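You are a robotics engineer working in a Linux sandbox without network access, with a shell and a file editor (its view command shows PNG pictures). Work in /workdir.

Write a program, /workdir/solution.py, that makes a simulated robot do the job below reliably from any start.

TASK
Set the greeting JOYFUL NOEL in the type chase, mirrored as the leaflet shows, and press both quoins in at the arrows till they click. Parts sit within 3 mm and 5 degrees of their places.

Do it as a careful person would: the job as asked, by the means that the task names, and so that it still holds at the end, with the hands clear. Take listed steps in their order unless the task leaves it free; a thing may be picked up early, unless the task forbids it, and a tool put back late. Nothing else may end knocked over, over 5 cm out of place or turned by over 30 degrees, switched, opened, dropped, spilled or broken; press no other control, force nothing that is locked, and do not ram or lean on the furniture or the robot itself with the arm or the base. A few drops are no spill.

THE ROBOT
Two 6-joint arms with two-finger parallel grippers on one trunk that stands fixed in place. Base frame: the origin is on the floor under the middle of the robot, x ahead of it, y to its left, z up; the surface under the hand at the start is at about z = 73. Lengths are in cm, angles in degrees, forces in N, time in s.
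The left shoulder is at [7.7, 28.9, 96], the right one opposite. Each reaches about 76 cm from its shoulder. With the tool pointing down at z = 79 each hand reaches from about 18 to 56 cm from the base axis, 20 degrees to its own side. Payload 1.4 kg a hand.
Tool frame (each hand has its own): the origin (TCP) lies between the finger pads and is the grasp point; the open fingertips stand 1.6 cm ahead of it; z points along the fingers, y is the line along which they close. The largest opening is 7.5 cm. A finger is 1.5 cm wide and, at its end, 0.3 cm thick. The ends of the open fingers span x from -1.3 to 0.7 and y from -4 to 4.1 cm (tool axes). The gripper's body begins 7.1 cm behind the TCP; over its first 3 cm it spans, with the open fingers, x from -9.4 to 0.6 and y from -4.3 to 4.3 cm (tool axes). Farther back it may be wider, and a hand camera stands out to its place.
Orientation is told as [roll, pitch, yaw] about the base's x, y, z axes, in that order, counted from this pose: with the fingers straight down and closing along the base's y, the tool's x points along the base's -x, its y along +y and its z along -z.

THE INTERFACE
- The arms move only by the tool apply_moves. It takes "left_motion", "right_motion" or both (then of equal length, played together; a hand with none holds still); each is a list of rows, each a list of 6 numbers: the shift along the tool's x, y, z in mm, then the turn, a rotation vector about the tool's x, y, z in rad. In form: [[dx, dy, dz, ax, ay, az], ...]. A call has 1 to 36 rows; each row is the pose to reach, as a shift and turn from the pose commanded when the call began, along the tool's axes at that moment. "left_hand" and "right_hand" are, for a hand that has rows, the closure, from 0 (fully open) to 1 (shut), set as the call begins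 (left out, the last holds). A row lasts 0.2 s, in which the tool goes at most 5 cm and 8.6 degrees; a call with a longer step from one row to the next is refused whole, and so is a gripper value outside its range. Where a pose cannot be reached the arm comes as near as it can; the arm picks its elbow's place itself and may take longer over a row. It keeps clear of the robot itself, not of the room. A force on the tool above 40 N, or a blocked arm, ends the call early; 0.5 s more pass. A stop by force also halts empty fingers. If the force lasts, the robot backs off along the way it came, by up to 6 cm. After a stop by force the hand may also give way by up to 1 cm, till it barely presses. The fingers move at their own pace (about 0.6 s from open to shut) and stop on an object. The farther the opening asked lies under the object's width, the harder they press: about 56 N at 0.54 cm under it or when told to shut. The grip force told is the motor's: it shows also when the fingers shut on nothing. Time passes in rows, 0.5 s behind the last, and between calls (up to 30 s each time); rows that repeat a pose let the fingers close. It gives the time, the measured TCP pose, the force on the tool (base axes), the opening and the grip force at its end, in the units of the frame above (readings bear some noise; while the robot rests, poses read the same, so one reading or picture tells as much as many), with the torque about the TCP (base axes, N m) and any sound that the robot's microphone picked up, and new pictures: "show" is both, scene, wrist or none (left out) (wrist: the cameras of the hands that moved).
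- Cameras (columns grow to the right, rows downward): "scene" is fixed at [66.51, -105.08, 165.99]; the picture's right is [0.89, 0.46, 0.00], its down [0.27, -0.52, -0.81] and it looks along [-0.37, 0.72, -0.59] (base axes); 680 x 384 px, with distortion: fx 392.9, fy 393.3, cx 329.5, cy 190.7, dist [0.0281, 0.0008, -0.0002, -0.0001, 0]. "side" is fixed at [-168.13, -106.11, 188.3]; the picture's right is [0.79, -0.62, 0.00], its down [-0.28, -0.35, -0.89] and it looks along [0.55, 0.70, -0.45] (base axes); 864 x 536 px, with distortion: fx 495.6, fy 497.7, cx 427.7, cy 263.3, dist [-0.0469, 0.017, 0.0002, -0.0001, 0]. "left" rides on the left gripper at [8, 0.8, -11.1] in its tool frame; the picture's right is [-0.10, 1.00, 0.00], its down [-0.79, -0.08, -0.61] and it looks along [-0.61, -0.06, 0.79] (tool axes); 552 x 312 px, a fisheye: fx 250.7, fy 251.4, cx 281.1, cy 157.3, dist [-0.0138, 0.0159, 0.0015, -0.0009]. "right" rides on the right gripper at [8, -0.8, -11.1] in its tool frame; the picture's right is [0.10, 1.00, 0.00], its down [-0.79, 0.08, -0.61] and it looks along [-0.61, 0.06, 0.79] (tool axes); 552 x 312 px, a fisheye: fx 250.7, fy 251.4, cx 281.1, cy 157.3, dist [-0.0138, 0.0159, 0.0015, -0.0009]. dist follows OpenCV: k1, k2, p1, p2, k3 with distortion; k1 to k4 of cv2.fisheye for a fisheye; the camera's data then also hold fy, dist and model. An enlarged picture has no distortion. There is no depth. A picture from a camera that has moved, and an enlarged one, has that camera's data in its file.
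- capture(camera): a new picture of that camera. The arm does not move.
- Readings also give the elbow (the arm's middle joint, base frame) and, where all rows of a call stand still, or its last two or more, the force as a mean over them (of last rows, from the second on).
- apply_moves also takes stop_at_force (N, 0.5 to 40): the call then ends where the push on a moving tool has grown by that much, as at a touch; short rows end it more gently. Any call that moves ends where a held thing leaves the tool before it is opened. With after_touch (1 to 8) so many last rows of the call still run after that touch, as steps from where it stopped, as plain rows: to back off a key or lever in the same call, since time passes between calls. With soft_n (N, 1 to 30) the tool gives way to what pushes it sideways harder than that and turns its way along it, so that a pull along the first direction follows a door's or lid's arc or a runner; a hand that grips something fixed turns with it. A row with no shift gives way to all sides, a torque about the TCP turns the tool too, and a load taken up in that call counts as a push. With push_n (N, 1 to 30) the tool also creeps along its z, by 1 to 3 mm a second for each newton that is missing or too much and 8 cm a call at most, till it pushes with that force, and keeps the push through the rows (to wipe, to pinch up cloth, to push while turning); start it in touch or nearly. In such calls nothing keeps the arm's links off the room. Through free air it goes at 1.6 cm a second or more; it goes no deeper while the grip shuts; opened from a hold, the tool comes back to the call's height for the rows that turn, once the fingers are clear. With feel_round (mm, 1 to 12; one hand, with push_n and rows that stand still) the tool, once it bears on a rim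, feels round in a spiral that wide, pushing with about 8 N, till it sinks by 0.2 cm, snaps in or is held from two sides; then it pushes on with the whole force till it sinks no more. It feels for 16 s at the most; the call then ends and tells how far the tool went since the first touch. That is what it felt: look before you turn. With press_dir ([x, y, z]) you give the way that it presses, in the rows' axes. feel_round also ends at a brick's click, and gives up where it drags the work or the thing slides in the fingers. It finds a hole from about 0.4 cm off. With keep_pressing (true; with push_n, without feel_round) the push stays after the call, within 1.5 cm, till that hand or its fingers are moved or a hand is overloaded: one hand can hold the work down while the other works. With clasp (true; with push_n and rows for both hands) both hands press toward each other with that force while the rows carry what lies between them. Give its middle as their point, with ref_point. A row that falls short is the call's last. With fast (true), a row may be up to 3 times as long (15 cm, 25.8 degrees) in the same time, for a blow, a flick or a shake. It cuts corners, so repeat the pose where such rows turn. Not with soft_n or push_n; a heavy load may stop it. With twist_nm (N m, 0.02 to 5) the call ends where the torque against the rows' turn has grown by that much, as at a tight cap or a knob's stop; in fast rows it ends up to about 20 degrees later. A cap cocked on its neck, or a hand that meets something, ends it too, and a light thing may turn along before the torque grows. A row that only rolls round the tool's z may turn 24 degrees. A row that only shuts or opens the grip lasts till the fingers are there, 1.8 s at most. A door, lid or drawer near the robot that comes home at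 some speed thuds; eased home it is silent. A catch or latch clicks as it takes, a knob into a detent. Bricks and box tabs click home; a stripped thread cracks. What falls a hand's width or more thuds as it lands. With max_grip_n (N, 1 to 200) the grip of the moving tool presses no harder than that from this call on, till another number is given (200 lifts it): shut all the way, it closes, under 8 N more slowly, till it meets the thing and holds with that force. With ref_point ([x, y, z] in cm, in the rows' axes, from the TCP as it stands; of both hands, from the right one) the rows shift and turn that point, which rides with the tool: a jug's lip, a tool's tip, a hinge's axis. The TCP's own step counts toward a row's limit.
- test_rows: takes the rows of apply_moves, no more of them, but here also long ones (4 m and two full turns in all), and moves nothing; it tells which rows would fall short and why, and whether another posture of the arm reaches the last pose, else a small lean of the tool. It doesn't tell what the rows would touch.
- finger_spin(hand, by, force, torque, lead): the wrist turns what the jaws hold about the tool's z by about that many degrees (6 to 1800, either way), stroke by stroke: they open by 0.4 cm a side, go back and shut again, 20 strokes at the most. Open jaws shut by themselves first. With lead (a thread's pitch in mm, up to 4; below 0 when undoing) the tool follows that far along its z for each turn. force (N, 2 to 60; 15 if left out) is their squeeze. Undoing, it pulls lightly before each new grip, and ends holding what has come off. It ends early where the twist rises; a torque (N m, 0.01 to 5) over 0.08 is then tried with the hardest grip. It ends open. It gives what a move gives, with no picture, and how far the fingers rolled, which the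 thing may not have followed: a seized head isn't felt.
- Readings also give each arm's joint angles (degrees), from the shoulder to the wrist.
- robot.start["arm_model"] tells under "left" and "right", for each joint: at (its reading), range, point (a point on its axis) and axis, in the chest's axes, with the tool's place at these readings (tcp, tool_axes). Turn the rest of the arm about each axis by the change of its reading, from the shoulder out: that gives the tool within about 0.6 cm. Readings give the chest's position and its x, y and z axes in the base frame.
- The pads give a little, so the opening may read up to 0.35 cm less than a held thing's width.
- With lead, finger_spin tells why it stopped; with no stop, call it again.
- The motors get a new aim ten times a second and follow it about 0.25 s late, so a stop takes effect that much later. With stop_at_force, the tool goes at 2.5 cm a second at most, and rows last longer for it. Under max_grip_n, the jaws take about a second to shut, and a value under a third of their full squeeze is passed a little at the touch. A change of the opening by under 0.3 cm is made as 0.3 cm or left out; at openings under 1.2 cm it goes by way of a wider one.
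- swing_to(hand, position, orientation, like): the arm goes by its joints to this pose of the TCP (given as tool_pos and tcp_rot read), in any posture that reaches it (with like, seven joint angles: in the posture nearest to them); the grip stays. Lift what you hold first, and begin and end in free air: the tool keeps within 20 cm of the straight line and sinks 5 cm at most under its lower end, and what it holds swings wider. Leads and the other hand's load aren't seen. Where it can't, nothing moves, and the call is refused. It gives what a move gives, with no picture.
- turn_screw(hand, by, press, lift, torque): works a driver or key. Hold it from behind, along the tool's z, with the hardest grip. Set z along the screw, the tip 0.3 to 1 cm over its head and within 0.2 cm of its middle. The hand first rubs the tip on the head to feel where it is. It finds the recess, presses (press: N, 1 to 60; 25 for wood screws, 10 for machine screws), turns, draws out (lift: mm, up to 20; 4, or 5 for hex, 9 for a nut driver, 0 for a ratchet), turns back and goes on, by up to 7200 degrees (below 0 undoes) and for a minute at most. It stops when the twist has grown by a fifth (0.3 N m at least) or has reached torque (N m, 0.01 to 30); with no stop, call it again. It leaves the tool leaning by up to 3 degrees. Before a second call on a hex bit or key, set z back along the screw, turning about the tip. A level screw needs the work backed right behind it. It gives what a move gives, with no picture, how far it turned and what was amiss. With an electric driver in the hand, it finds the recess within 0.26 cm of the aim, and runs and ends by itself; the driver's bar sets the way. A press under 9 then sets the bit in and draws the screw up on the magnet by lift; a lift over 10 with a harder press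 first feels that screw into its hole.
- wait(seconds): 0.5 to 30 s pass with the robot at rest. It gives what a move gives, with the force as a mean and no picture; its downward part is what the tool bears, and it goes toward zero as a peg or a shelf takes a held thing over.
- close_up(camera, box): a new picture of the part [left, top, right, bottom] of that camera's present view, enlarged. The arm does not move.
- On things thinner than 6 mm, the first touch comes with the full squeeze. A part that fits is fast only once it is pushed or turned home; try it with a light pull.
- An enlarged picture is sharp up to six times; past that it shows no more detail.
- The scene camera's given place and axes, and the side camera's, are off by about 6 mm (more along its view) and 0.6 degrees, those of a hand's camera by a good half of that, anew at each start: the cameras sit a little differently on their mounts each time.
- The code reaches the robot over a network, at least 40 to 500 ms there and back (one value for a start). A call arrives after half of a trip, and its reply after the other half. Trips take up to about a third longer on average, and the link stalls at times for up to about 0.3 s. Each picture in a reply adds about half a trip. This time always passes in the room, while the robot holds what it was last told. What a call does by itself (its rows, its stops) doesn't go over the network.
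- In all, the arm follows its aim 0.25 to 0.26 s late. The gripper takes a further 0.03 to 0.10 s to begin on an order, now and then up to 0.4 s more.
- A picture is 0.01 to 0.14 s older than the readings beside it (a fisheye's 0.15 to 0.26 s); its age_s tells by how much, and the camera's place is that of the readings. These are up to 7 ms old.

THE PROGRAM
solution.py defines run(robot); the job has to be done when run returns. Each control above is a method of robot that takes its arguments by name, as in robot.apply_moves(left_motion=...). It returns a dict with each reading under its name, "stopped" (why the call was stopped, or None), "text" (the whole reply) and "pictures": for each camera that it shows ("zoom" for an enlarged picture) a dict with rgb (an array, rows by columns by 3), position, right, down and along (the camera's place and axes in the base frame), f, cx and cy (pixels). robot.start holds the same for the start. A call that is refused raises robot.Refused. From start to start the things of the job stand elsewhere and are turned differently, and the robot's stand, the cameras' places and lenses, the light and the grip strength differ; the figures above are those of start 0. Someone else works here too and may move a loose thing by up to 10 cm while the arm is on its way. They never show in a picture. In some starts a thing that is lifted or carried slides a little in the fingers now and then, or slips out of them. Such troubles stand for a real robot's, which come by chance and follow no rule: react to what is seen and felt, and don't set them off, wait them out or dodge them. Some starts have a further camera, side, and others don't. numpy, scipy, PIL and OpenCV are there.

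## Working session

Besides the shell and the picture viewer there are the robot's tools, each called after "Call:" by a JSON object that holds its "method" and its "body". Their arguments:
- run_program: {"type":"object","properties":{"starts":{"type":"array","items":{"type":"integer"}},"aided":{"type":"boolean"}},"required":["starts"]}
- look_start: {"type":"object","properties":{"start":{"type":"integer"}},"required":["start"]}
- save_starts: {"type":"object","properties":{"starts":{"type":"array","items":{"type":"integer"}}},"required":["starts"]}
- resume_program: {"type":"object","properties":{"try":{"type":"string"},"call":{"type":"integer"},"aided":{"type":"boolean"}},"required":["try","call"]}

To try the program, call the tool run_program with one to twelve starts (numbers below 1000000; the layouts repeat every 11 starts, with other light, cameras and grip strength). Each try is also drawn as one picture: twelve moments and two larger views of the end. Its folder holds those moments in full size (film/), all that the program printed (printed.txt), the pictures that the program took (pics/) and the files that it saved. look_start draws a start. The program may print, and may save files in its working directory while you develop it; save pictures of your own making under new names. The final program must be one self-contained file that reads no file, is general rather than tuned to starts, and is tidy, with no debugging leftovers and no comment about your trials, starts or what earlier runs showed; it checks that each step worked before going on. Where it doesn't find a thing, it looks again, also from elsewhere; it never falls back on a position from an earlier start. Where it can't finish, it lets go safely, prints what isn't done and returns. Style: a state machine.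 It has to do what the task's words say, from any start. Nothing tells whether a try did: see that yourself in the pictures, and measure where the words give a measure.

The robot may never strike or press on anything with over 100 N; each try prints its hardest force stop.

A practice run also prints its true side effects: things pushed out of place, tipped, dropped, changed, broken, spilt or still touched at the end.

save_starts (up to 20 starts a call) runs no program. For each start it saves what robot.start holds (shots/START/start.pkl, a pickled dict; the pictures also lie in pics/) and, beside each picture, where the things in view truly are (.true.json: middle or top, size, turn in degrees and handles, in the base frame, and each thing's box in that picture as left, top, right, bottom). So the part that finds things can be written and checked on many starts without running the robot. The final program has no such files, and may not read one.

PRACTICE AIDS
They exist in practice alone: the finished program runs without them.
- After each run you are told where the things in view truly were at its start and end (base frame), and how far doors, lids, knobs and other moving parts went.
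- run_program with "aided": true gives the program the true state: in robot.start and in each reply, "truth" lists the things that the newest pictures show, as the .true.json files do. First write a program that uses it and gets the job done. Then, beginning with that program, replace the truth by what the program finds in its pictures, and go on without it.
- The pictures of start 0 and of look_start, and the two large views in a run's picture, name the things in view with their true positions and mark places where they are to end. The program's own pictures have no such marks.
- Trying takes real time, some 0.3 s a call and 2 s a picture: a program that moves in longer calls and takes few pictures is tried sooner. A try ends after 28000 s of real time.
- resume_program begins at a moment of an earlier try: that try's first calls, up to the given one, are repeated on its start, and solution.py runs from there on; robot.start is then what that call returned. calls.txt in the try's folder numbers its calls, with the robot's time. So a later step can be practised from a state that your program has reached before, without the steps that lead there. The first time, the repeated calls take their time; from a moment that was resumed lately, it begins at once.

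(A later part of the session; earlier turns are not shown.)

```bash
cd /workdir; sed -n 60,365p solution.py
```

```text
        return T[..., :3, :3] @ points + T[..., :3, 3]
    return points @ np.swapaxes(T[..., :3, :3], -1, -2) + T[..., None, :3, 3]


def from_step(step):
    """The pose(s) of a step: a translation and a rotation vector."""
    step = np.asarray(step, float)
    return frame(Rotation.from_rotvec(step[..., 3:]).as_matrix(), step[..., :3])


def to_step(T):
    return np.concatenate([T[..., :3, 3], Rotation.from_matrix(T[..., :3, :3]).as_rotvec()], -1)


def adjoint(T):
    """Takes a small step in a frame to the same step in the frame's parent."""
    R, A = T[:3, :3], np.zeros((6, 6))
    A[:3, :3] = A[3:, 3:] = R
    A[:3, 3:] = np.cross(T[:3, 3], R.T).T
    return A


def distance(A, B):
    """How far two poses are apart: a length and an angle."""
    step = to_step(inv(A) @ B)
    return np.linalg.norm(step[..., :3], axis=-1), np.linalg.norm(step[..., 3:], axis=-1)


def unit(v):
    return v / (np.linalg.norm(v, axis=-1, keepdims=True) + 1e-12)


def grid(*axes):
    return np.array(list(itertools.product(*axes)), float)


def stiffness_of(sigmas):
    return np.diag(1 / np.asarray(sigmas, float) ** 2)


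# ---------------------------------------------------------------------------------- kinematics

UPPER_ARM, FOREARM, FOREARM_BEND, WRIST = 26.4, np.hypot(24.5, 6.0), np.arctan2(6.0, 24.5), 7.38
SHOULDER, FLANGE_TO_TCP = 2.0, np.array([4.4, 0.0, 16.65])
AXES = (Z, Y, Y, Y, X, Z)
LINKS = shift([(SHOULDER, 0, 0), (0, 0, UPPER_ARM), (-6.0, 0, 24.5), (0, 0, WRIST), (0, 0, 0),
               FLANGE_TO_TCP])
JOINT_LOW = np.array([-100, -40, 31, -75, -78, -108]) * DEG
JOINT_HIGH = np.array([100, 105, 150, 78, 78, 108]) * DEG
JOINT_SPRING = np.array([80, 80, 80, 10, 10, 10.0])                    # N m / rad
JOINT_FRICTION = np.array([0.11, 0.4, 0.12, 0.13, 0.12, 0.09]) * DEG   # lag behind the command
DOWNWARD = turn(Y, np.pi)
BODY_FRONT = 11.0
HAND_CORNERS = [(x, y * side, z) for x, y, z in ((10.4, 2.2, -12.1), (-8.7, 6, -4.6), (0.7, 6, -4.6))
                for side in (1, -1)]


def forward(q):
    """The TCP's pose(s) in the frame of the arm's first joint."""
    T = np.eye(4)
    for k, axis in enumerate(AXES):
        T = T @ turn(axis, q[..., k]) @ LINKS[k]
    return T


def inverse(T):
    """Joint angles for TCP pose(s); a pose beyond reach gets a fully stretched elbow."""
    R = T[..., :3, :3]
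    wrist = T[..., :3, 3] - R @ FLANGE_TO_TCP
    swing = np.arctan2(wrist[..., 1], wrist[..., 0])
    c, s, z = np.cos(swing), np.sin(swing), R[..., 2]
    lean = -np.arcsin(np.clip(z[..., 1] * c - z[..., 0] * s, -1, 1))
    pitch = np.arctan2(z[..., 0] * c + z[..., 1] * s, z[..., 2]) % (2 * np.pi)
    out = np.hypot(wrist[..., 0], wrist[..., 1]) - SHOULDER - WRIST * np.sin(pitch)
    rise = wrist[..., 2] - WRIST * np.cos(pitch)
    cosine = (out ** 2 + rise ** 2 - UPPER_ARM ** 2 - FOREARM ** 2) / (2 * UPPER_ARM * FOREARM)
    bend = np.arccos(np.clip(cosine, -1, 1))
    shoulder = np.arctan2(out, rise) - np.arctan2(FOREARM * np.sin(bend),
                                                  UPPER_ARM + FOREARM * np.cos(bend))
    elbow = bend + FOREARM_BEND
    lean_axis = np.stack([np.cos(pitch) * c, np.cos(pitch) * s, -np.sin(pitch)], -1)
    roll = np.arctan2(-(lean_axis * R[..., 1]).sum(-1), (lean_axis * R[..., 0]).sum(-1))
    return np.stack([swing, shoulder, elbow, pitch - shoulder - elbow, lean, roll], -1)


def joint_room(q):
    """How far the arm is from its nearest limit, below zero out of reach. The robot's body is a
    limit too; a centimetre from it counts as four degrees."""
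    ahead = carry(forward(q), HAND_CORNERS)[..., X].min(-1) - BODY_FRONT
    return np.minimum(np.minimum(q - JOINT_LOW, JOINT_HIGH - q).min(-1), 4 * DEG * ahead)


def tool_jacobian(q):
    """The TCP's step in its own frame for each joint's motion."""
    return np.array([to_step(inv(forward(q)) @ forward(q + 1e-4 * e)) / 1e-4 for e in np.eye(6)]).T


def blend(q, doubt, tcp):
    """The joint angles that best fit both these rough ones and a reading of the TCP's pose."""
    J = tool_jacobian(q)
    weighted = J.T @ stiffness_of([0.01] * 3 + [0.05 * DEG] * 3)
    return q + np.linalg.solve(weighted @ J + np.eye(6) / doubt ** 2, weighted @ to_step(inv(forward(q)) @ tcp))


def tool_attitude(yaw, pitch):
    """Fingers down, pitched so that they point away from the camera's side, then yawed."""
    return turn(Z, yaw) @ turn(Y, -np.asarray(pitch)) @ DOWNWARD


# -------------------------------------------------------------------------------------- shapes


class Solid:
    """A convex body. Each edge holds its two ends and the normals of its two faces."""

    def __init__(self, corners):
        self.corners = np.array(corners, float)
        hull = ConvexHull(self.corners)
        planes = hull.equations
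        distinct = np.unique(planes.round(4) + 0.0, axis=0, return_index=True)[1]
        self.normals, self.offsets = planes[distinct, :3], -planes[distinct, 3]
        self.edges = np.array([
            [*self.corners[np.delete(hull.simplices[f], k)], planes[f, :3], planes[g, :3]]
            for f, around in enumerate(hull.neighbors) for k, g in enumerate(around)
            if g > f and planes[f, :3] @ planes[g, :3] < 0.9999])
        low, high = self.corners.min(0), self.corners.max(0)
        self.middle, self.half = (low + high) / 2, (high - low) / 2

    def hides(self, eye, points, grow):
        """Which of the points the body, grown on all sides, hides from the eye."""
        slope = (points - eye) @ self.normals.T
        reach = (self.offsets + grow - self.normals @ eye) / np.where(slope == 0, 1e-12, slope)
        enter = np.where(slope < 0, reach, 0).max(1, initial=0)
        return enter < np.where(slope >= 0, reach, 1).min(1, initial=1)


def cuboid(xs, ys, zs):
    return Solid(grid(xs, ys, zs))


def prism(section, ys):
    """A section in x and z, drawn out along y."""
    return Solid([(x, y, z) for x, z in section for y in ys])


def tapered(*corners):
    """A body with a rectangular section at the height of each of these corners."""
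    return Solid([corner * sides for corner in corners for sides in grid((1, -1), (1, -1), (1,))])


def outline_edges(outline, height):
    """Edges of a flat figure that lies to the left of its outline."""
    a = np.c_[outline, np.full(len(outline), height)]
    b = np.roll(a, -1, axis=0)
    return np.stack([a, b, np.tile(UP, (len(a), 1)), 1e-3 * unit(np.cross(b - a, UP)) - UP], 1)


def arc(y, radius, start, end):
    return [(radius * np.cos(a), y + radius * np.sin(a)) for a in np.linspace(start, end, 7) * DEG]


def letter_outlines():
    """The raised figures as they stand on the blocks, that is mirrored."""
    w, h, stroke = 0.98, 1.51, 0.53
    i, k, c = w - stroke, h - stroke, h - w
    stem_top = [(w, h), (-w, h), (-w, k), (i, k)]
    foot = [(i, -k), (-w, -k), (-w, -h), (w, -h)]
    half_n = [(w, -h), (w, h), (i, h), (-i, -0.3), (-i, h)]
    bowl, inner_bowl = arc(-c, w, 180, 360), arc(-c, i, 360, 180)

    def crossbar(y):
        return [(i, y + stroke / 2), (-0.66, y + stroke / 2), (-0.66, y - stroke / 2),
                (i, y - stroke / 2)]

    return {
        "L": [[(w, h), (i, h)] + foot],
        "E": [stem_top + crossbar(0.0) + foot],
        "F": [stem_top + crossbar(0.095) + [(i, -h), (w, -h)]],
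        "U": [bowl + [(w, h), (i, h)] + inner_bowl + [(-i, h), (-w, h)]],
        "J": [bowl + [(w, -0.27), (i, -0.27)] + inner_bowl + [(-i, h), (-w, h)]],
        "O": [bowl + arc(c, w, 0, 180), inner_bowl + arc(c, i, 180, 0)],
        "Y": [[(w, h), (0.43, h), (0, 0.61), (-0.43, h), (-w, h), (-0.265, -0.05), (-0.265, -h),
               (0.265, -h), (0.265, -0.05)]],
        "N": [half_n + [(-x, -y) for x, y in half_n]],
        "star": [[(r * np.cos(a), r * np.sin(a))
                  for r, a in zip([1.15, 0.53] * 5, np.arange(90, 450, 36) * DEG)]],
    }


def ornament_outline():
    """The rule's figure: a line through five diamonds."""
    line, diamond, side = 0.1, 0.45, []
    for y in np.arange(-2, 3) * 3.0:
        side += [(line, y - diamond + line), (diamond, y), (line, y + diamond - line)]
    side = [(line, -8.0)] + side + [(line, 8.0)]
    return [side + [(-x, -y) for x, y in side]]


class Shape:
    """A kind of thing: its solids, its edges (inked ones marked) and its printed figure."""

    def __init__(self, name, solids, edges=None, outlines=(), two_way=False):
        self.name, self.solids, self.two_way = name, solids, two_way
        self.half = solids[0].half
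        self.corners = solids[0].corners
        self.edges = solids[0].edges if edges is None else edges
        self.inked = np.zeros(len(self.edges), bool)
        self.printed = bool(outlines)
        self.plain = Shape(name, solids) if outlines else self
        if outlines:
            self.add_figure(outlines)
        self.hull = Solid(grid(*np.c_[-self.half, self.half + UP * RELIEF * self.printed]))

    def add_figure(self, outlines):
        top = self.half[2] + RELIEF
        figure = np.concatenate([outline_edges(o, top) for o in outlines])
        self.edges = np.concatenate([self.edges, figure])
        self.inked = np.r_[self.inked, np.ones(len(figure), bool)]
        spots = grid(*[np.linspace(-h, h, 2 * int(h / 0.2) + 1) for h in self.half[:2]])
        depth = np.array([[cv2.pointPolygonTest(np.float32(o), tuple(p), True) for p in spots]
                          for o in outlines])
        depth = np.minimum(depth[0], -depth[1]) if len(outlines) > 1 else depth[0]
        spots = np.c_[spots, np.full(len(spots), top)]
        self.ink_spots, self.bare_spots = spots[depth > 0.07], spots[depth < -0.1]
        self.ink_middle = spots[depth > 0].mean(0)
        self.ink_area = sum(cv2.contourArea(np.float32(o), oriented=True) for o in outlines)


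RELIEF = 0.3
BLOCK = tapered((1.2, 1.8, -1.0), (1.3, 1.9, -0.87), (1.3, 1.9, 1.0))
LETTERS = {name: Shape(name, [BLOCK], outlines=outlines, two_way=name in "ON")
           for name, outlines in letter_outlines().items()}
RULE = Shape("rule", [cuboid((-0.6, 0.6), (-8.6, 8.6), (-1, 1))], outlines=ornament_outline(),
             two_way=True)
QUOIN = Shape("quoin", [tapered((0.4, 1.72, -1.25), (0.8, 1.9, -0.45), (0.8, 1.9, 1.16), (0.72, 1.82, 1.25))],
              two_way=True)

CHASE_HALF, CHASE_TOP, CHASE_FLOOR = np.array([7.07, 10.3]), 1.6, 0.55
ROW_X, ROW_END = 3.66, 8.69
ARROWS = [[(x, -8.95), (x - 0.72, -10.05), (x + 0.72, -10.05)] for x in (ROW_X, -ROW_X)]


def chase_shape():
    def bar(a, b, length):
        low, high, bevel = min(a, b), max(a, b), 0.12
        section = [(x, z) for x in (low, high) for z in (CHASE_FLOOR, CHASE_TOP - bevel)]
        return prism(section + [(low + bevel, CHASE_TOP), (high - bevel, CHASE_TOP)],
                     (-length, length))

    bars = []
    for side in (1, -1):
        end = bar(side * ROW_END, side * CHASE_HALF[Y], CHASE_HALF[X])
        bars += [Solid(end.corners[:, [Y, X, Z]]), bar(side * 5.61, side * CHASE_HALF[X], ROW_END),
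                 bar(side * 0.64, side * 1.71, ROW_END)]
    edges = np.concatenate([b.edges for b in bars])
    edges = edges[(np.linalg.norm(edges[:, 0] - edges[:, 1], axis=1) > 5) & (edges[:, 0, Z] > 1)]
    arrows = [outline_edges(a, CHASE_TOP + 0.03) for a in ARROWS]
    return Shape("chase", bars, np.concatenate([edges] + arrows))


CHASE = chase_shape()
CHASE_BLOCK = Shape("chase", [cuboid(*np.outer(CHASE_HALF, (-1, 1)), (0.1, CHASE_TOP - 0.05))])
CHASE_BED = cuboid(*np.outer(CHASE_HALF, (-1, 1)), (0, CHASE_FLOOR))
CLEATS = [cuboid((-8.1, -7.1), (-2.6, 2.6), (0, 0.9)), cuboid((7.1, 8.1), (-2.6, 2.6), (0, 0.9)),
          cuboid((-2.6, 2.6), (-11.3, -10.3), (0, 0.9)), cuboid((-2.6, 2.6), (10.3, 11.3), (0, 0.9))]
TABLE_TOP = -0.9
SLAB = cuboid((-14.7, 41), (-32, 32), (TABLE_TOP, 0))
TABLE = cuboid((-42, 30), (-70, 70), (-10, TABLE_TOP))
LEAFLET = cuboid((0, 12), (-21, 21), (-6, 32))
LEAFLET_POSE = shift(15.2, 0, 0) @ turn(Y, 25 * DEG)

Slot = namedtuple("Slot", "shape pose row")


def forme():
    """The places of the parts, in the order in which the leaflet sets them."""
    def row(x, names):
        slots, y = [], ROW_END
        for shape in [LETTERS[n] for n in names] + [QUOIN]:
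            middle = y - shape.half[X] if shape is not QUOIN else -ROW_END + shape.half[X] + 0.08
            pose = shift(x, middle, CHASE_FLOOR + shape.half[Z]) @ turn(Z, -90 * DEG)
            slots.append(Slot(shape, pose, "far" if x > 0 else "near"))
            y -= 2 * shape.half[X]
        return slots

    rule = Slot(RULE, shift(0, 0, CHASE_FLOOR + RULE.half[Z]), "middle")
    return row(ROW_X, "LUFYOJ") + [rule] + row(-ROW_X, ["star", *"LEON", "star"])


FORME = forme()

# The hand, in the TCP's frame. A finger's profile: z, the x of its slanted side, its thickness.
MAX_OPENING = 7.5
FINGER_BACK = 0.65
FINGER = np.array([(1.6, -0.55, 0.25), (-1.0, -3.1, 0.62), (-3.1, -5.1, 1.5), (-4.6, -8.7, 2.2),
                   (-7.1, -9.4, 2.2)])
TIP = np.array([0.05, 0.0, 1.6])
PALM = cuboid((-9.4, 0.8), (-4.5, 4.5), (-10, -6))
FINGER_SOLIDS = {side: [Solid([(x, side * y, z) for z, front, thick in FINGER[k:k + 2]
                               for x in (FINGER_BACK, front) for y in (0, thick)])
                        for k in range(len(FINGER) - 1)] for side in (1, -1)}
HAND_BULK = [((x, y, z), 0.7) for x, z in ((9.1, -10.3), (10.4, -12.1), (7.2, -11.7)) for y in (-2.2, 0, 2.2)]
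HAND_BULK += [((x, y, z), 0.7) for x in (-9.4, -6, -3, 0.7) for y in (-4.5, -2, 0, 2, 4.5) for z in (-7.1, -10)]
HAND_BULK += [((4, 0, -13), 2.5), ((-4.4, 0, -16.6), 5.0), ((-4.4, 0, -22), 5.0)]

# -------------------------------------------------------------------------------------- vision
```

Call:
{"method": "run_program", "body": {"starts": [512340,523353,534366,545379,556392,567405,578418,589431,600444,611457,622470,633483], "aided": false}}

```text
start 512340: the program ran to its end; ended at 1071 s after 558 calls; force stops 0; side effects: none; picture: runs/044_start512340/film.png
truly, at the start (base frame, cm): letter j type block middle [51.0, 32.7, 74.3], turned 95.0 degrees; letter o type block middle [41.3, -14.1, 75.1], turned 90.0 degrees; letter y type block middle [43.0, 15.4, 75.1], turned 73.0 degrees; letter f type block middle [66.0, -21.4, 75.1], turned -157.0 degrees; letter u type block middle [38.9, -25.1, 74.9], turned -125.0 degrees; letter l type block middle [65.7, -4.8, 75.1], turned -144.0 degrees; star type block middle [55.4, -15.2, 75.1], turned -96.0 degrees; letter n type block middle [49.1, 23.1, 75.1], turned -56.0 degrees; letter o type block middle [43.1, -31.4, 75.1], turned 127.0 degrees; letter e type block middle [55.2, 13.0, 75.1], turned 23.0 degrees; letter l type block middle [39.9, -2.1, 75.1], turned -21.0 degrees; star type block middle [43.9, 4.4, 75.1], turned -40.0 degrees; ornament rule middle [60.7, 20.5, 75.1], turned -90.0 degrees; brass quoin middle [57.8, -23.0, 74.7], turned 148.0 degrees; brass quoin middle [58.1, -33.6, 74.7], turned -74.0 degrees
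truly, at the end (base frame, cm): letter j type block middle [58.4, -7.5, 75.6], turned -90.0 degrees; letter o type block middle [58.4, -4.9, 75.6], turned 90.0 degrees; letter y type block middle [58.4, -2.3, 75.6], turned -90.0 degrees; letter f type block middle [58.4, 0.3, 75.6], turned -90.0 degrees; letter u type block middle [58.4, 2.9, 75.6], turned -90.0 degrees; letter l type block middle [51.1, 2.9, 75.6], turned -90.0 degrees; star type block middle [51.1, -7.5, 75.6], turned -90.0 degrees; letter n type block middle [51.1, -4.9, 75.6], turned -90.0 degrees; letter o type block middle [51.1, -2.3, 75.6], turned 90.0 degrees; letter e type block middle [51.1, 0.3, 75.6], turned -90.0 degrees; letter l type block middle [58.3, 5.5, 75.6], turned -90.0 degrees; star type block middle [51.0, 5.5, 75.6], turned -90.0 degrees; ornament rule middle [54.7, -2.0, 75.6], turned -90.0 degrees; brass quoin middle [51.1, -9.8, 75.7], turned -90.0 degrees; brass quoin middle [58.4, -9.8, 75.7], turned -90.0 degrees
The forme is set and locked.

start 523353: the program ran to its end; ended at 1359 s after 632 calls; force stops 0; side effects: none; picture: runs/044_start523353/film.png
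truly, at the start (base frame, cm): letter j type block middle [65.8, 32.1, 75.1], turned 34.0 degrees; letter o type block middle [42.0, -7.3, 75.1], turned -60.0 degrees; letter y type block middle [65.9, 0.4, 75.1], turned 53.0 degrees; letter f type block middle [36.9, 2.5, 74.3], turned -11.0 degrees; letter u type block middle [43.0, 9.3, 75.1], turned -83.0 degrees; letter l type block middle [55.2, 26.3, 75.1], turned -117.0 degrees; star type block middle [46.2, -26.9, 75.1], turned -114.0 degrees; letter n type block middle [65.3, 6.2, 75.1], turned -92.0 degrees; letter o type block middle [56.6, -30.2, 74.7], turned 152.0 degrees; letter e type block middle [36.4, 29.7, 74.3], turned -18.0 degrees; letter l type block middle [38.6, -12.6, 74.7], turned 93.0 degrees; star type block middle [64.8, 23.6, 75.1], turned 80.0 degrees; ornament rule middle [50.4, 34.9, 75.1], turned 6.0 degrees; brass quoin middle [66.9, -18.4, 74.7], turned 139.0 degrees; brass quoin middle [64.2, -25.4, 74.7], turned -145.0 degrees; type chase middle [54.7, 3.0, 74.7], turned -90.0 degrees
truly, at the end (base frame, cm): letter j type block middle [58.3, -2.5, 75.6], turned -90.0 degrees; letter o type block middle [51.1, 2.7, 75.6], turned -90.0 degrees; letter y type block middle [58.4, 2.7, 75.6], turned -90.0 degrees; letter f type block middle [58.4, 5.3, 75.6], turned -90.0 degrees; letter u type block middle [58.4, 7.8, 75.6], turned -90.0 degrees; letter l type block middle [58.4, 10.4, 75.6], turned -90.0 degrees; star type block middle [51.1, 10.4, 75.6], turned -90.0 degrees; letter n type block middle [51.1, 0.1, 75.6], turned -90.0 degrees; letter o type block middle [58.4, 0.1, 75.6], turned 90.0 degrees; letter e type block middle [51.1, 5.3, 75.6], turned -90.0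 degrees; letter l type block middle [51.1, 7.8, 75.6], turned -90.0 degrees; star type block middle [51.1, -2.5, 75.6], turned -90.0 degrees; ornament rule middle [54.7, 3.0, 75.6], turned -90.0 degrees; brass quoin middle [51.1, -4.8, 75.7], turned -90.0 degrees; brass quoin middle [58.4, -4.8, 75.6], turned -89.0 degrees
The forme is set and locked.

start 534366: the program ran to its end; ended at 1412 s after 616 calls; force stops 0; side effects: none; picture: runs/044_start534366/film.png
truly, at the start (base frame, cm): letter j type block middle [43.2, 29.1, 75.1], turned 150.0 degrees; letter o type block middle [39.0, -22.3, 74.9], turned -81.0 degrees; letter y type block middle [40.7, 34.6, 75.1], turned -95.0 degrees; letter f type block middle [67.9, -21.3, 75.1], turned -22.0 degrees; letter u type block middle [39.1, -14.8, 74.9], turned 70.0 degrees; letter l type block middle [49.0, 33.8, 75.1], turned 102.0 degrees; star type block middle [51.3, -25.0, 74.8], turned 28.0 degrees; letter n type block middle [45.1, 39.8, 75.1], turned -93.0 degrees; letter o type block middle [41.6, -1.2, 75.1], turned -104.0 degrees; letter e type block middle [38.6, 5.0, 74.7], turned 84.0 degrees; letter l type block middle [60.1, -24.7, 74.9], turned 130.0 degrees; star type block middle [66.0, 27.8, 75.1], turned 92.0 degrees; ornament rule middle [64.2, 36.1, 75.1], turned -18.0 degrees; brass quoin middle [66.2, -4.0, 74.7], turned 48.0 degrees; brass quoin middle [62.2, -13.8, 74.7], turned -64.0 degrees
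truly, at the end (base frame, cm): letter j type block middle [58.4, 2.5, 75.6], turned -90.0 degrees; letter o type block middle [51.1, 7.7, 75.6], turned -90.0 degrees; letter y type block middle [58.4, 7.7, 75.6], turned -90.0 degrees; letter f type block middle [58.4, 10.2, 75.6], turned -90.0 degrees; letter u type block middle [58.3, 12.8, 75.6], turned -90.0 degrees; letter l type block middle [58.3, 15.4, 75.6], turned -90.0 degrees; star type block middle [51.0, 15.4, 75.6], turned -90.0 degrees; letter n type block middle [51.1, 5.1, 75.6], turned -90.0 degrees; letter o type block middle [58.4, 5.1, 75.6], turned -90.0 degrees; letter e type block middle [51.1, 10.3, 75.6], turned -90.0 degrees; letter l type block middle [51.0, 12.8, 75.6], turned -90.0 degrees; star type block middle [51.1, 2.5, 75.6], turned -90.0 degrees; ornament rule middle [54.7, 8.0, 75.6], turned -90.0 degrees; brass quoin middle [58.3, 0.2, 75.6], turned -89.0 degrees; brass quoin middle [51.0, 0.2, 75.7], turned -90.0 degrees
The forme is set and locked.

start 545379: the program ran to its end; ended at 1080 s after 580 calls; force stops 0; side effects: none; picture: runs/044_start545379/film.png
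truly, at the start (base frame, cm): letter j type block middle [49.1, 14.5, 75.1], turned -120.0 degrees; letter o type block middle [48.0, -28.0, 75.1], turned -147.0 degrees; letter y type block middle [39.9, -5.6, 75.1], turned -13.0 degrees; letter f type block middle [60.9, -37.4, 75.1], turned -60.0 degrees; letter u type block middle [38.5, -24.8, 74.7], turned 105.0 degrees; letter l type block middle [42.6, 1.6, 75.1], turned -135.0 degrees; star type block middle [53.7, -25.3, 75.1], turned -123.0 degrees; letter n type block middle [45.9, 26.1, 74.8], turned 37.0 degrees; letter o type block middle [45.4, -34.1, 75.1], turned -4.0 degrees; letter e type block middle [52.0, 20.9, 75.1], turned 69.0 degrees; letter l type block middle [49.8, -39.7, 74.8], turned 174.0 degrees; star type block middle [55.3, 6.7, 75.1], turned 91.0 degrees; ornament rule middle [60.7, 15.5, 75.1], turned -90.0 degrees; brass quoin middle [62.0, -20.3, 74.7], turned -92.0 degrees; brass quoin middle [60.6, -29.4, 74.7], turned -170.0 degrees
truly, at the end (base frame, cm): letter j type block middle [58.4, -12.5, 75.6], turned -90.0 degrees; letter o type block middle [58.4, -9.9, 75.6], turned -90.0 degrees; letter y type block middle [58.4, -7.3, 75.6], turned -90.0 degrees; letter f type block middle [58.4, -4.7, 75.6], turned -90.0 degrees; letter u type block middle [58.4, -2.1, 75.6], turned -90.0 degrees; letter l type block middle [51.1, -2.2, 75.6], turned -90.0 degrees; star type block middle [51.1, 0.4, 75.6], turned -90.0 degrees; letter n type block middle [51.0, -9.9, 75.6], turned 90.0 degrees; letter o type block middle [51.1, -7.3, 75.6], turned 90.0 degrees; letter e type block middle [51.1, -4.7, 75.6], turned -90.0 degrees; letter l type block middle [58.4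, 0.4, 75.6], turned -90.0 degrees; star type block middle [51.1, -12.5, 75.6], turned -90.0 degrees; ornament rule middle [54.7, -7.0, 75.6], turned -90.0 degrees; brass quoin middle [51.1, -14.8, 75.7], turned -90.0 degrees; brass quoin middle [58.4, -14.8, 75.7], turned 91.0 degrees
The forme is set and locked.

start 556392: the program ran to its end; ended at 1092 s after 552 calls; force stops 0; side effects: none; picture: runs/044_start556392/film.png
truly, at the start (base frame, cm): letter j type block middle [39.0, 3.8, 74.9], turned -52.0 degrees; letter o type block middle [45.1, -10.5, 75.1], turned -178.0 degrees; letter y type block middle [46.9, 21.1, 75.1], turned -87.0 degrees; letter f type block middle [54.6, -22.7, 75.1], turned -29.0 degrees; letter u type block middle [46.1, -21.9, 75.1], turned 65.0 degrees; letter l type block middle [42.0, 12.5, 75.1], turned -62.0 degrees; star type block middle [38.4, -28.4, 74.6], turned 0.0 degrees; letter n type block middle [42.1, -2.4, 75.1], turned -118.0 degrees; letter o type block middle [62.1, -35.7, 74.7], turned 28.0 degrees; letter e type block middle [43.6, 31.2, 74.7], turned 163.0 degrees; letter l type block middle [63.2, -22.0, 75.1], turned -108.0 degrees; star type block middle [69.8, 24.2, 75.1], turned -110.0 degrees; ornament rule middle [57.8, 27.2, 75.1], turned -64.0 degrees; brass quoin middle [66.6, -9.9, 74.7], turned -162.0 degrees; brass quoin middle [66.4, -27.9, 74.7], turned 109.0 degrees
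truly, at the end (base frame, cm): letter j type block middle [58.4, -7.5, 75.6], turned -90.0 degrees; letter o type block middle [51.1, -2.3, 75.6], turned -90.0 degrees; letter y type block middle [58.4, -2.3, 75.6], turned -90.0 degrees; letter f type block middle [58.4, 0.3, 75.6], turned -90.0 degrees; letter u type block middle [58.4, 2.8, 75.6], turned -90.0 degrees; letter l type block middle [58.4, 5.4, 75.6], turned -90.0 degrees; star type block middle [51.1, -7.5, 75.6], turned -90.0 degrees; letter n type block middle [51.0, -4.9, 75.6], turned -90.0 degrees; letter o type block middle [58.4, -4.9, 75.6], turned 90.0 degrees; letter e type block middle [51.0, 0.3, 75.6], turned -90.0 degrees; letter l type block middle [51.1, 2.8, 75.6], turned -90.0 degrees; star type block middle [51.1, 5.4, 75.6], turned -90.0 degrees; ornament rule middle [54.7, -1.9, 75.6], turned -90.0 degrees; brass quoin middle [58.4, -9.8, 75.7], turned -89.0 degrees; brass quoin middle [51.1, -9.8, 75.7], turned -90.0 degrees
The forme is set and locked.

start 567405: the program ran to its end; ended at 1191 s after 589 calls; force stops 0; side effects: none; picture: runs/044_start567405/film.png
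truly, at the start (base frame, cm): letter j type block middle [47.1, 23.8, 75.1], turned -82.0 degrees; letter o type block middle [49.0, -18.9, 75.1], turned 30.0 degrees; letter y type block middle [43.0, 11.4, 75.1], turned -9.0 degrees; letter f type block middle [48.6, -25.1, 75.1], turned -71.0 degrees; letter u type block middle [66.2, -2.9, 75.1], turned 36.0 degrees; letter l type block middle [65.1, 26.8, 75.1], turned -176.0 degrees; star type block middle [43.3, -8.2, 75.1], turned -43.0 degrees; letter n type block middle [40.0, 30.4, 75.1], turned 111.0 degrees; letter o type block middle [41.9, -25.1, 75.1], turned 48.0 degrees; letter e type block middle [43.0, 3.2, 75.1], turned -31.0 degrees; letter l type block middle [58.5, -27.8, 75.1], turned 104.0 degrees; star type block middle [47.6, 35.8, 74.9], turned 168.0 degrees; ornament rule middle [60.7, 25.5, 75.1], turned -90.0 degrees; brass quoin middle [66.0, -13.6, 74.7], turned 58.0 degrees; brass quoin middle [64.0, -27.5, 74.7], turned 170.0 degrees
truly, at the end (base frame, cm): letter j type block middle [58.4, -2.5, 75.6], turned -90.0 degrees; letter o type block middle [58.4, 0.1, 75.6], turned 90.0 degrees; letter y type block middle [58.4, 2.7, 75.6], turned -90.0 degrees; letter f type block middle [58.4, 5.3, 75.6], turned -90.0 degrees; letter u type block middle [58.4, 7.8, 75.6], turned -90.0 degrees; letter l type block middle [51.1, 7.8, 75.6], turned -90.0 degrees; star type block middle [51.1, 10.4, 75.6], turned -90.0 degrees; letter n type block middle [51.1, 0.1, 75.6], turned 90.0 degrees; letter o type block middle [51.1, 2.7, 75.6], turned 90.0 degrees; letter e type block middle [51.1, 5.3, 75.6], turned -90.0 degrees; letter l type block middle [58.4, 10.4, 75.6],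 turned -90.0 degrees; star type block middle [51.1, -2.5, 75.6], turned -90.0 degrees; ornament rule middle [54.7, 3.0, 75.6], turned -90.0 degrees; brass quoin middle [58.4, -4.8, 75.6], turned -89.0 degrees; brass quoin middle [51.1, -4.8, 75.7], turned -90.0 degrees
The forme is set and locked.

start 578418: the program ran to its end; ended at 1285 s after 682 calls; force stops 0; side effects: none; picture: runs/044_start578418/film.png
truly, at the start (base frame, cm): letter j type block middle [40.6, 14.1, 75.1], turned -154.0 degrees; letter o type block middle [40.8, -29.2, 75.1], turned -5.0 degrees; letter y type block middle [41.9, -1.0, 75.1], turned -34.0 degrees; letter f type block middle [39.9, -13.0, 75.1], turned 58.0 degrees; letter u type block middle [67.2, -29.4, 75.1], turned -4.0 degrees; letter l type block middle [41.6, -21.5, 75.1], turned 82.0 degrees; star type block middle [55.6, -36.2, 75.1], turned -77.0 degrees; letter n type block middle [40.4, 22.1, 75.1], turned -177.0 degrees; letter o type block middle [40.2, -36.7, 75.1], turned -96.0 degrees; letter e type block middle [42.8, 5.8, 75.1], turned 13.0 degrees; letter l type block middle [67.5, -36.5, 75.1], turned 148.0 degrees; star type block middle [52.2, 23.1, 75.1], turned -86.0 degrees; ornament rule middle [62.6, 13.5, 75.1], turned 62.0 degrees; brass quoin middle [65.0, -21.7, 74.7], turned 165.0 degrees; brass quoin middle [60.6, -39.8, 74.4], turned -90.0 degrees; type chase middle [54.7, -7.0, 74.7], turned -90.0 degrees
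truly, at the end (base frame, cm): letter j type block middle [58.4, -12.5, 75.6], turned -90.0 degrees; letter o type block middle [51.1, -7.3, 75.6], turned 90.0 degrees; letter y type block middle [58.4, -7.3, 75.6], turned -90.0 degrees; letter f type block middle [58.4, -4.8, 75.6], turned -90.0 degrees; letter u type block middle [58.4, -2.2, 75.6], turned -90.0 degrees; letter l type block middle [58.4, 0.4, 75.6], turned -90.0 degrees; star type block middle [51.1, -12.5, 75.6], turned -90.0 degrees; letter n type block middle [51.1, -9.9, 75.6], turned -90.0 degrees; letter o type block middle [58.4, -9.9, 75.6], turned -90.0 degrees; letter e type block middle [51.1, -4.8, 75.6], turned -90.0 degrees; letter l type block middle [51.1, -2.2, 75.6], turned -90.0 degrees; star type block middle [51.1, 0.4, 75.6], turned -90.0 degrees; ornament rule middle [54.8, -6.9, 75.6], turned 90.0 degrees; brass quoin middle [58.4, -14.8, 75.7], turned -89.0 degrees; brass quoin middle [51.1, -14.8, 75.7], turned -91.0 degrees
The forme is set and locked.

start 589431: the program ran to its end; ended at 1187 s after 618 calls; force stops 0; side effects: none; picture: runs/044_start589431/film.png
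truly, at the start (base frame, cm): letter j type block middle [44.9, 41.6, 74.7], turned 38.0 degrees; letter o type block middle [41.5, -25.2, 74.7], turned -130.0 degrees; letter y type block middle [36.8, 20.3, 74.3], turned 153.0 degrees; letter f type block middle [39.8, 6.2, 75.1], turned 71.0 degrees; letter u type block middle [58.3, -25.9, 74.5], turned 75.0 degrees; letter l type block middle [56.2, 27.2, 75.1], turned -35.0 degrees; star type block middle [65.4, -25.1, 74.8], turned -30.0 degrees; letter n type block middle [54.0, 21.4, 75.1], turned 104.0 degrees; letter o type block middle [65.6, 4.7, 75.1], turned 61.0 degrees; letter e type block middle [46.2, 28.4, 75.1], turned 154.0 degrees; letter l type block middle [42.9, -17.0, 75.1], turned -162.0 degrees; star type block middle [53.3, 39.0, 75.1], turned 83.0 degrees; ornament rule middle [65.0, 38.1, 75.1], turned 125.0 degrees; brass quoin middle [61.8, -8.6, 74.7], turned 125.0 degrees; brass quoin middle [68.6, -19.0, 74.7], turned -17.0 degrees
truly, at the end (base frame, cm): letter j type block middle [58.4, 2.5, 75.6], turned -90.0 degrees; letter o type block middle [51.1, 7.7, 75.6], turned -90.0 degrees; letter y type block middle [58.4, 7.7, 75.6], turned -90.0 degrees; letter f type block middle [58.4, 10.3, 75.6], turned -90.0 degrees; letter u type block middle [58.4, 12.8, 75.6], turned -90.0 degrees; letter l type block middle [58.4, 15.4, 75.6], turned -90.0 degrees; star type block middle [51.1, 2.5, 75.6], turned -90.0 degrees; letter n type block middle [51.1, 5.1, 75.6], turned 90.0 degrees; letter o type block middle [58.4, 5.1, 75.6], turned 90.0 degrees; letter e type block middle [51.1, 10.3, 75.6], turned -90.0 degrees; letter l type block middle [51.1, 12.8, 75.6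], turned -90.0 degrees; star type block middle [51.0, 15.4, 75.6], turned -90.0 degrees; ornament rule middle [54.7, 8.0, 75.6], turned 90.0 degrees; brass quoin middle [51.1, 0.2, 75.7], turned -90.0 degrees; brass quoin middle [58.4, 0.2, 75.7], turned -90.0 degrees
The forme is set and locked.

start 600444: the program ran to its end; ended at 1191 s after 605 calls; force stops 0; side effects: none; picture: runs/044_start600444/film.png
truly, at the start (base frame, cm): letter j type block middle [45.1, 20.0, 75.1], turned 8.0 degrees; letter o type block middle [68.1, -28.0, 75.1], turned 15.0 degrees; letter y type block middle [55.4, 26.5, 75.1], turned -164.0 degrees; letter f type block middle [54.3, -26.5, 75.1], turned 151.0 degrees; letter u type block middle [66.3, 2.5, 75.1], turned -115.0 degrees; letter l type block middle [40.4, 29.4, 75.1], turned 10.0 degrees; star type block middle [42.6, -36.9, 74.3], turned -151.0 degrees; letter n type block middle [53.6, 15.4, 75.1], turned 30.0 degrees; letter o type block middle [39.0, -25.4, 74.9], turned -71.0 degrees; letter e type block middle [40.3, 7.5, 75.1], turned -166.0 degrees; letter l type block middle [44.0, 1.6, 75.1], turned 67.0 degrees; star type block middle [39.1, 20.5, 74.9], turned -149.0 degrees; ornament rule middle [62.4, 18.2, 75.1], turned 68.0 degrees; brass quoin middle [65.1, -11.2, 74.7], turned -25.0 degrees; brass quoin middle [67.8, -19.0, 74.7], turned 176.0 degrees; type chase middle [54.7, -2.0, 74.7], turned -90.0 degrees
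truly, at the end (base frame, cm): letter j type block middle [58.3, -7.6, 75.6], turned -90.0 degrees; letter o type block middle [51.1, -2.4, 75.6], turned 90.0 degrees; letter y type block middle [58.4, -2.4, 75.6], turned -90.0 degrees; letter f type block middle [58.3, 0.2, 75.6], turned -90.0 degrees; letter u type block middle [58.3, 2.8, 75.6], turned -90.0 degrees; letter l type block middle [58.4, 5.4, 75.6], turned -90.0 degrees; star type block middle [51.1, -7.5, 75.6], turned -90.0 degrees; letter n type block middle [51.1, -5.0, 75.6], turned 90.0 degrees; letter o type block middle [58.4, -5.0, 75.6], turned -90.0 degrees; letter e type block middle [51.1, 0.2, 75.6], turned -90.0 degrees; letter l type block middle [51.1, 2.8, 75.6], turned -90.0 degrees; star type block middle [51.1, 5.4, 75.6], turned -90.0 degrees; ornament rule middle [54.7, -2.0, 75.6], turned -90.0 degrees; brass quoin middle [58.3, -9.8, 75.6], turned 91.0 degrees; brass quoin middle [51.0, -9.9, 75.7], turned -90.0 degrees
The forme is set and locked.

start 611457: the program ran to its end; ended at 1066 s after 552 calls; force stops 0; side effects: none; picture: runs/044_start611457/film.png
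truly, at the start (base frame, cm): letter j type block middle [55.9, 11.5, 75.1], turned 15.0 degrees; letter o type block middle [66.3, -7.5, 75.1], turned -19.0 degrees; letter y type block middle [44.9, 13.9, 75.1], turned -12.0 degrees; letter f type block middle [39.0, -23.2, 74.9], turned -116.0 degrees; letter u type block middle [52.2, -22.5, 75.1], turned -54.0 degrees; letter l type block middle [65.5, 16.6, 75.1], turned 4.0 degrees; star type block middle [64.1, -22.3, 75.1], turned -122.0 degrees; letter n type block middle [38.8, 8.2, 74.8], turned 98.0 degrees; letter o type block middle [65.5, 1.5, 75.1], turned 7.0 degrees; letter e type block middle [43.9, 0.2, 75.1], turned 120.0 degrees; letter l type block middle [44.6, -30.1, 75.1], turned 0.0 degrees; star type block middle [42.3, -5.4, 75.1], turned -138.0 degrees; ornament rule middle [56.7, 24.5, 75.1], turned -22.0 degrees; brass quoin middle [58.1, -27.9, 74.7], turned 53.0 degrees; brass quoin middle [65.3, -34.1, 74.7], turned -22.0 degrees; type chase middle [54.7, -7.0, 74.7], turned -90.0 degrees
truly, at the end (base frame, cm): letter j type block middle [58.4, -12.5, 75.6], turned -90.0 degrees; letter o type block middle [58.3, -10.0, 75.6], turned -90.0 degrees; letter y type block middle [58.4, -7.4, 75.6], turned -90.0 degrees; letter f type block middle [58.4, -4.8, 75.6], turned -90.0 degrees; letter u type block middle [58.4, -2.2, 75.6], turned -90.0 degrees; letter l type block middle [51.1, -2.2, 75.6], turned -90.0 degrees; star type block middle [51.1, -12.5, 75.6], turned -90.0 degrees; letter n type block middle [51.1, -10.0, 75.6], turned 90.0 degrees; letter o type block middle [51.1, -7.4, 75.6], turned -90.0 degrees; letter e type block middle [51.1, -4.8, 75.6],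 turned -90.0 degrees; letter l type block middle [58.4, 0.4, 75.6], turned -90.0 degrees; star type block middle [51.1, 0.4, 75.6], turned -90.0 degrees; ornament rule middle [54.8, -7.0, 75.6], turned -90.0 degrees; brass quoin middle [51.1, -14.8, 75.7], turned -90.0 degrees; brass quoin middle [58.4, -14.8, 75.7], turned -89.0 degrees
The forme is set and locked.

start 622470: the program ran to its end; ended at 1120 s after 612 calls; force stops 0; side effects: none; picture: runs/044_start622470/film.png
truly, at the start (base frame, cm): letter j type block middle [39.2, 12.8, 75.0], turned 122.0 degrees; letter o type block middle [47.7, -27.2, 75.1], turned -140.0 degrees; letter y type block middle [41.5, 6.2, 75.1], turned 162.0 degrees; letter f type block middle [55.4, -32.9, 75.1], turned 160.0 degrees; letter u type block middle [49.2, -15.7, 75.1], turned 124.0 degrees; letter l type block middle [65.6, 22.9, 75.1], turned 167.0 degrees; star type block middle [38.6, -13.8, 74.8], turned -119.0 degrees; letter n type block middle [39.8, 27.4, 75.1], turned 48.0 degrees; letter o type block middle [66.5, -26.1, 75.1], turned -100.0 degrees; letter e type block middle [52.4, 11.7, 75.1], turned 115.0 degrees; letter l type block middle [36.9, -1.5, 74.3], turned 179.0 degrees; star type block middle [46.7, 21.3, 75.1], turned -96.0 degrees; ornament rule middle [65.3, 9.8, 75.1], turned -90.0 degrees; brass quoin middle [64.1, -16.5, 74.7], turned -90.0 degrees; brass quoin middle [64.1, -31.9, 74.7], turned 118.0 degrees
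truly, at the end (base frame, cm): letter j type block middle [58.4, -7.5, 75.6], turned -90.0 degrees; letter o type block middle [58.4, -4.9, 75.6], turned -90.0 degrees; letter y type block middle [58.4, -2.4, 75.6], turned -90.0 degrees; letter f type block middle [58.3, 0.2, 75.6], turned -90.0 degrees; letter u type block middle [58.4, 2.8, 75.6], turned -90.0 degrees; letter l type block middle [51.1, 2.8, 75.6], turned -90.0 degrees; star type block middle [51.1, 5.4, 75.6], turned -90.0 degrees; letter n type block middle [51.1, -4.9, 75.6], turned 90.0 degrees; letter o type block middle [51.1, -2.4, 75.6], turned -90.0 degrees; letter e type block middle [51.0, 0.2, 75.6], turned -90.0 degrees; letter l type block middle [58.4, 5.4, 75.6], turned -90.0 degrees; star type block middle [51.1, -7.5, 75.6], turned -90.0 degrees; ornament rule middle [54.7, -2.0, 75.6], turned -90.0 degrees; brass quoin middle [51.1, -9.8, 75.7], turned -90.0 degrees; brass quoin middle [58.4, -9.8, 75.6], turned -89.0 degrees
The forme is set and locked.

start 633483: the program ran to its end; ended at 1161 s after 560 calls; force stops 0; side effects: none; picture: runs/044_start633483/film.png
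truly, at the start (base frame, cm): letter j type block middle [51.0, 32.7, 74.3], turned 95.0 degrees; letter o type block middle [41.3, -14.1, 75.1], turned 90.0 degrees; letter y type block middle [43.0, 15.4, 75.1], turned 73.0 degrees; letter f type block middle [66.0, -21.4, 75.1], turned -157.0 degrees; letter u type block middle [38.9, -25.2, 74.9], turned -125.0 degrees; letter l type block middle [65.7, -4.8, 75.1], turned -144.0 degrees; star type block middle [55.4, -15.2, 75.1], turned -96.0 degrees; letter n type block middle [49.1, 23.1, 75.1], turned -56.0 degrees; letter o type block middle [43.1, -31.4, 75.1], turned 127.0 degrees; letter e type block middle [55.2, 13.0, 75.1], turned 23.0 degrees; letter l type block middle [39.9, -2.1, 75.1], turned -21.0 degrees; star type block middle [43.9, 4.4, 75.1], turned -40.0 degrees; ornament rule middle [60.7, 20.5, 75.1], turned -90.0 degrees; brass quoin middle [57.8, -23.0, 74.7], turned 148.0 degrees; brass quoin middle [58.1, -33.6, 74.7], turned -74.0 degrees; type chase middle [54.7, -2.0, 74.7], turned -90.0 degrees
truly, at the end (base frame, cm): letter j type block middle [58.4, -7.6, 75.6], turned -90.0 degrees; letter o type block middle [58.4, -5.0, 75.6], turned 90.0 degrees; letter y type block middle [58.4, -2.4, 75.6], turned -90.0 degrees; letter f type block middle [58.4, 0.2, 75.6], turned -90.0 degrees; letter u type block middle [58.3, 2.8, 75.6], turned -90.0 degrees; letter l type block middle [51.1, 2.8, 75.6], turned -90.0 degrees; star type block middle [51.1, -7.5, 75.6], turned -90.0 degrees; letter n type block middle [51.1, -4.9, 75.6], turned -90.0 degrees; letter o type block middle [51.1, -2.4, 75.6], turned 90.0 degrees; letter e type block middle [51.1, 0.2, 75.6],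 turned -90.0 degrees; letter l type block middle [58.3, 5.4, 75.6], turned -90.0 degrees; star type block middle [51.1, 5.4, 75.6], turned -90.0 degrees; ornament rule middle [54.7, -2.0, 75.6], turned -90.0 degrees; brass quoin middle [51.1, -9.8, 75.7], turned -91.0 degrees; brass quoin middle [58.4, -9.8, 75.6], turned -89.0 degrees
The forme is set and locked.
```

```bash
cd /workdir; grep -c "development" solution.py; cat src/[a-z]_*.py | diff -q - solution.py; for d in runs/044_*; do echo "$(basename $d) swing_to after start: $(grep swing_to $d/calls.txt | tail -n +3 | awk '{printf "%s@%s ",$1,$2}')"; done; ls runs/044_start578418 runs/044_start578418/film | head -30
```

```text
0
044_start512340 swing_to after start: 
044_start523353 swing_to after start: 
044_start534366 swing_to after start: 
044_start545379 swing_to after start: 
044_start556392 swing_to after start: 
044_start567405 swing_to after start: 
044_start578418 swing_to after start: 
044_start589431 swing_to after start: 
044_start600444 swing_to after start: 
044_start611457 swing_to after start: 
044_start622470 swing_to after start: 
044_start633483 swing_to after start: 
runs/044_start578418:
calls.txt
film
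film.png
pics
printed.txt
solution.py

runs/044_start578418/film:
00_0s.png
01_41s.png
02_95s.png
03_142s.png
04_210s.png
05_300s.png
06_419s.png
07_581s.png
08_808s.png
09_947s.png
10_1113s.png
11_1285s.png
```

View /workdir/runs/044_start633483/film.png

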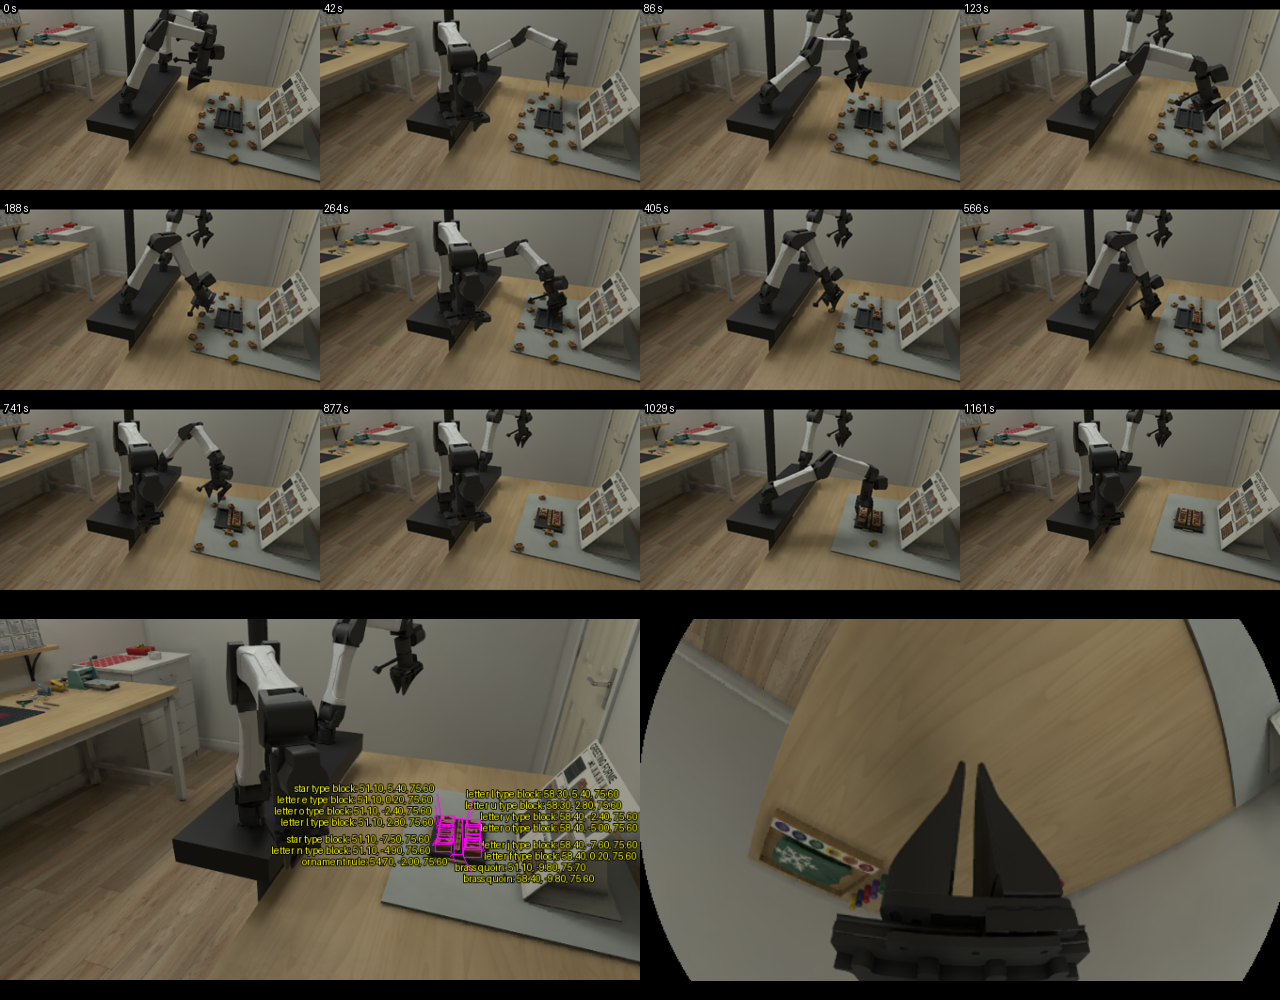

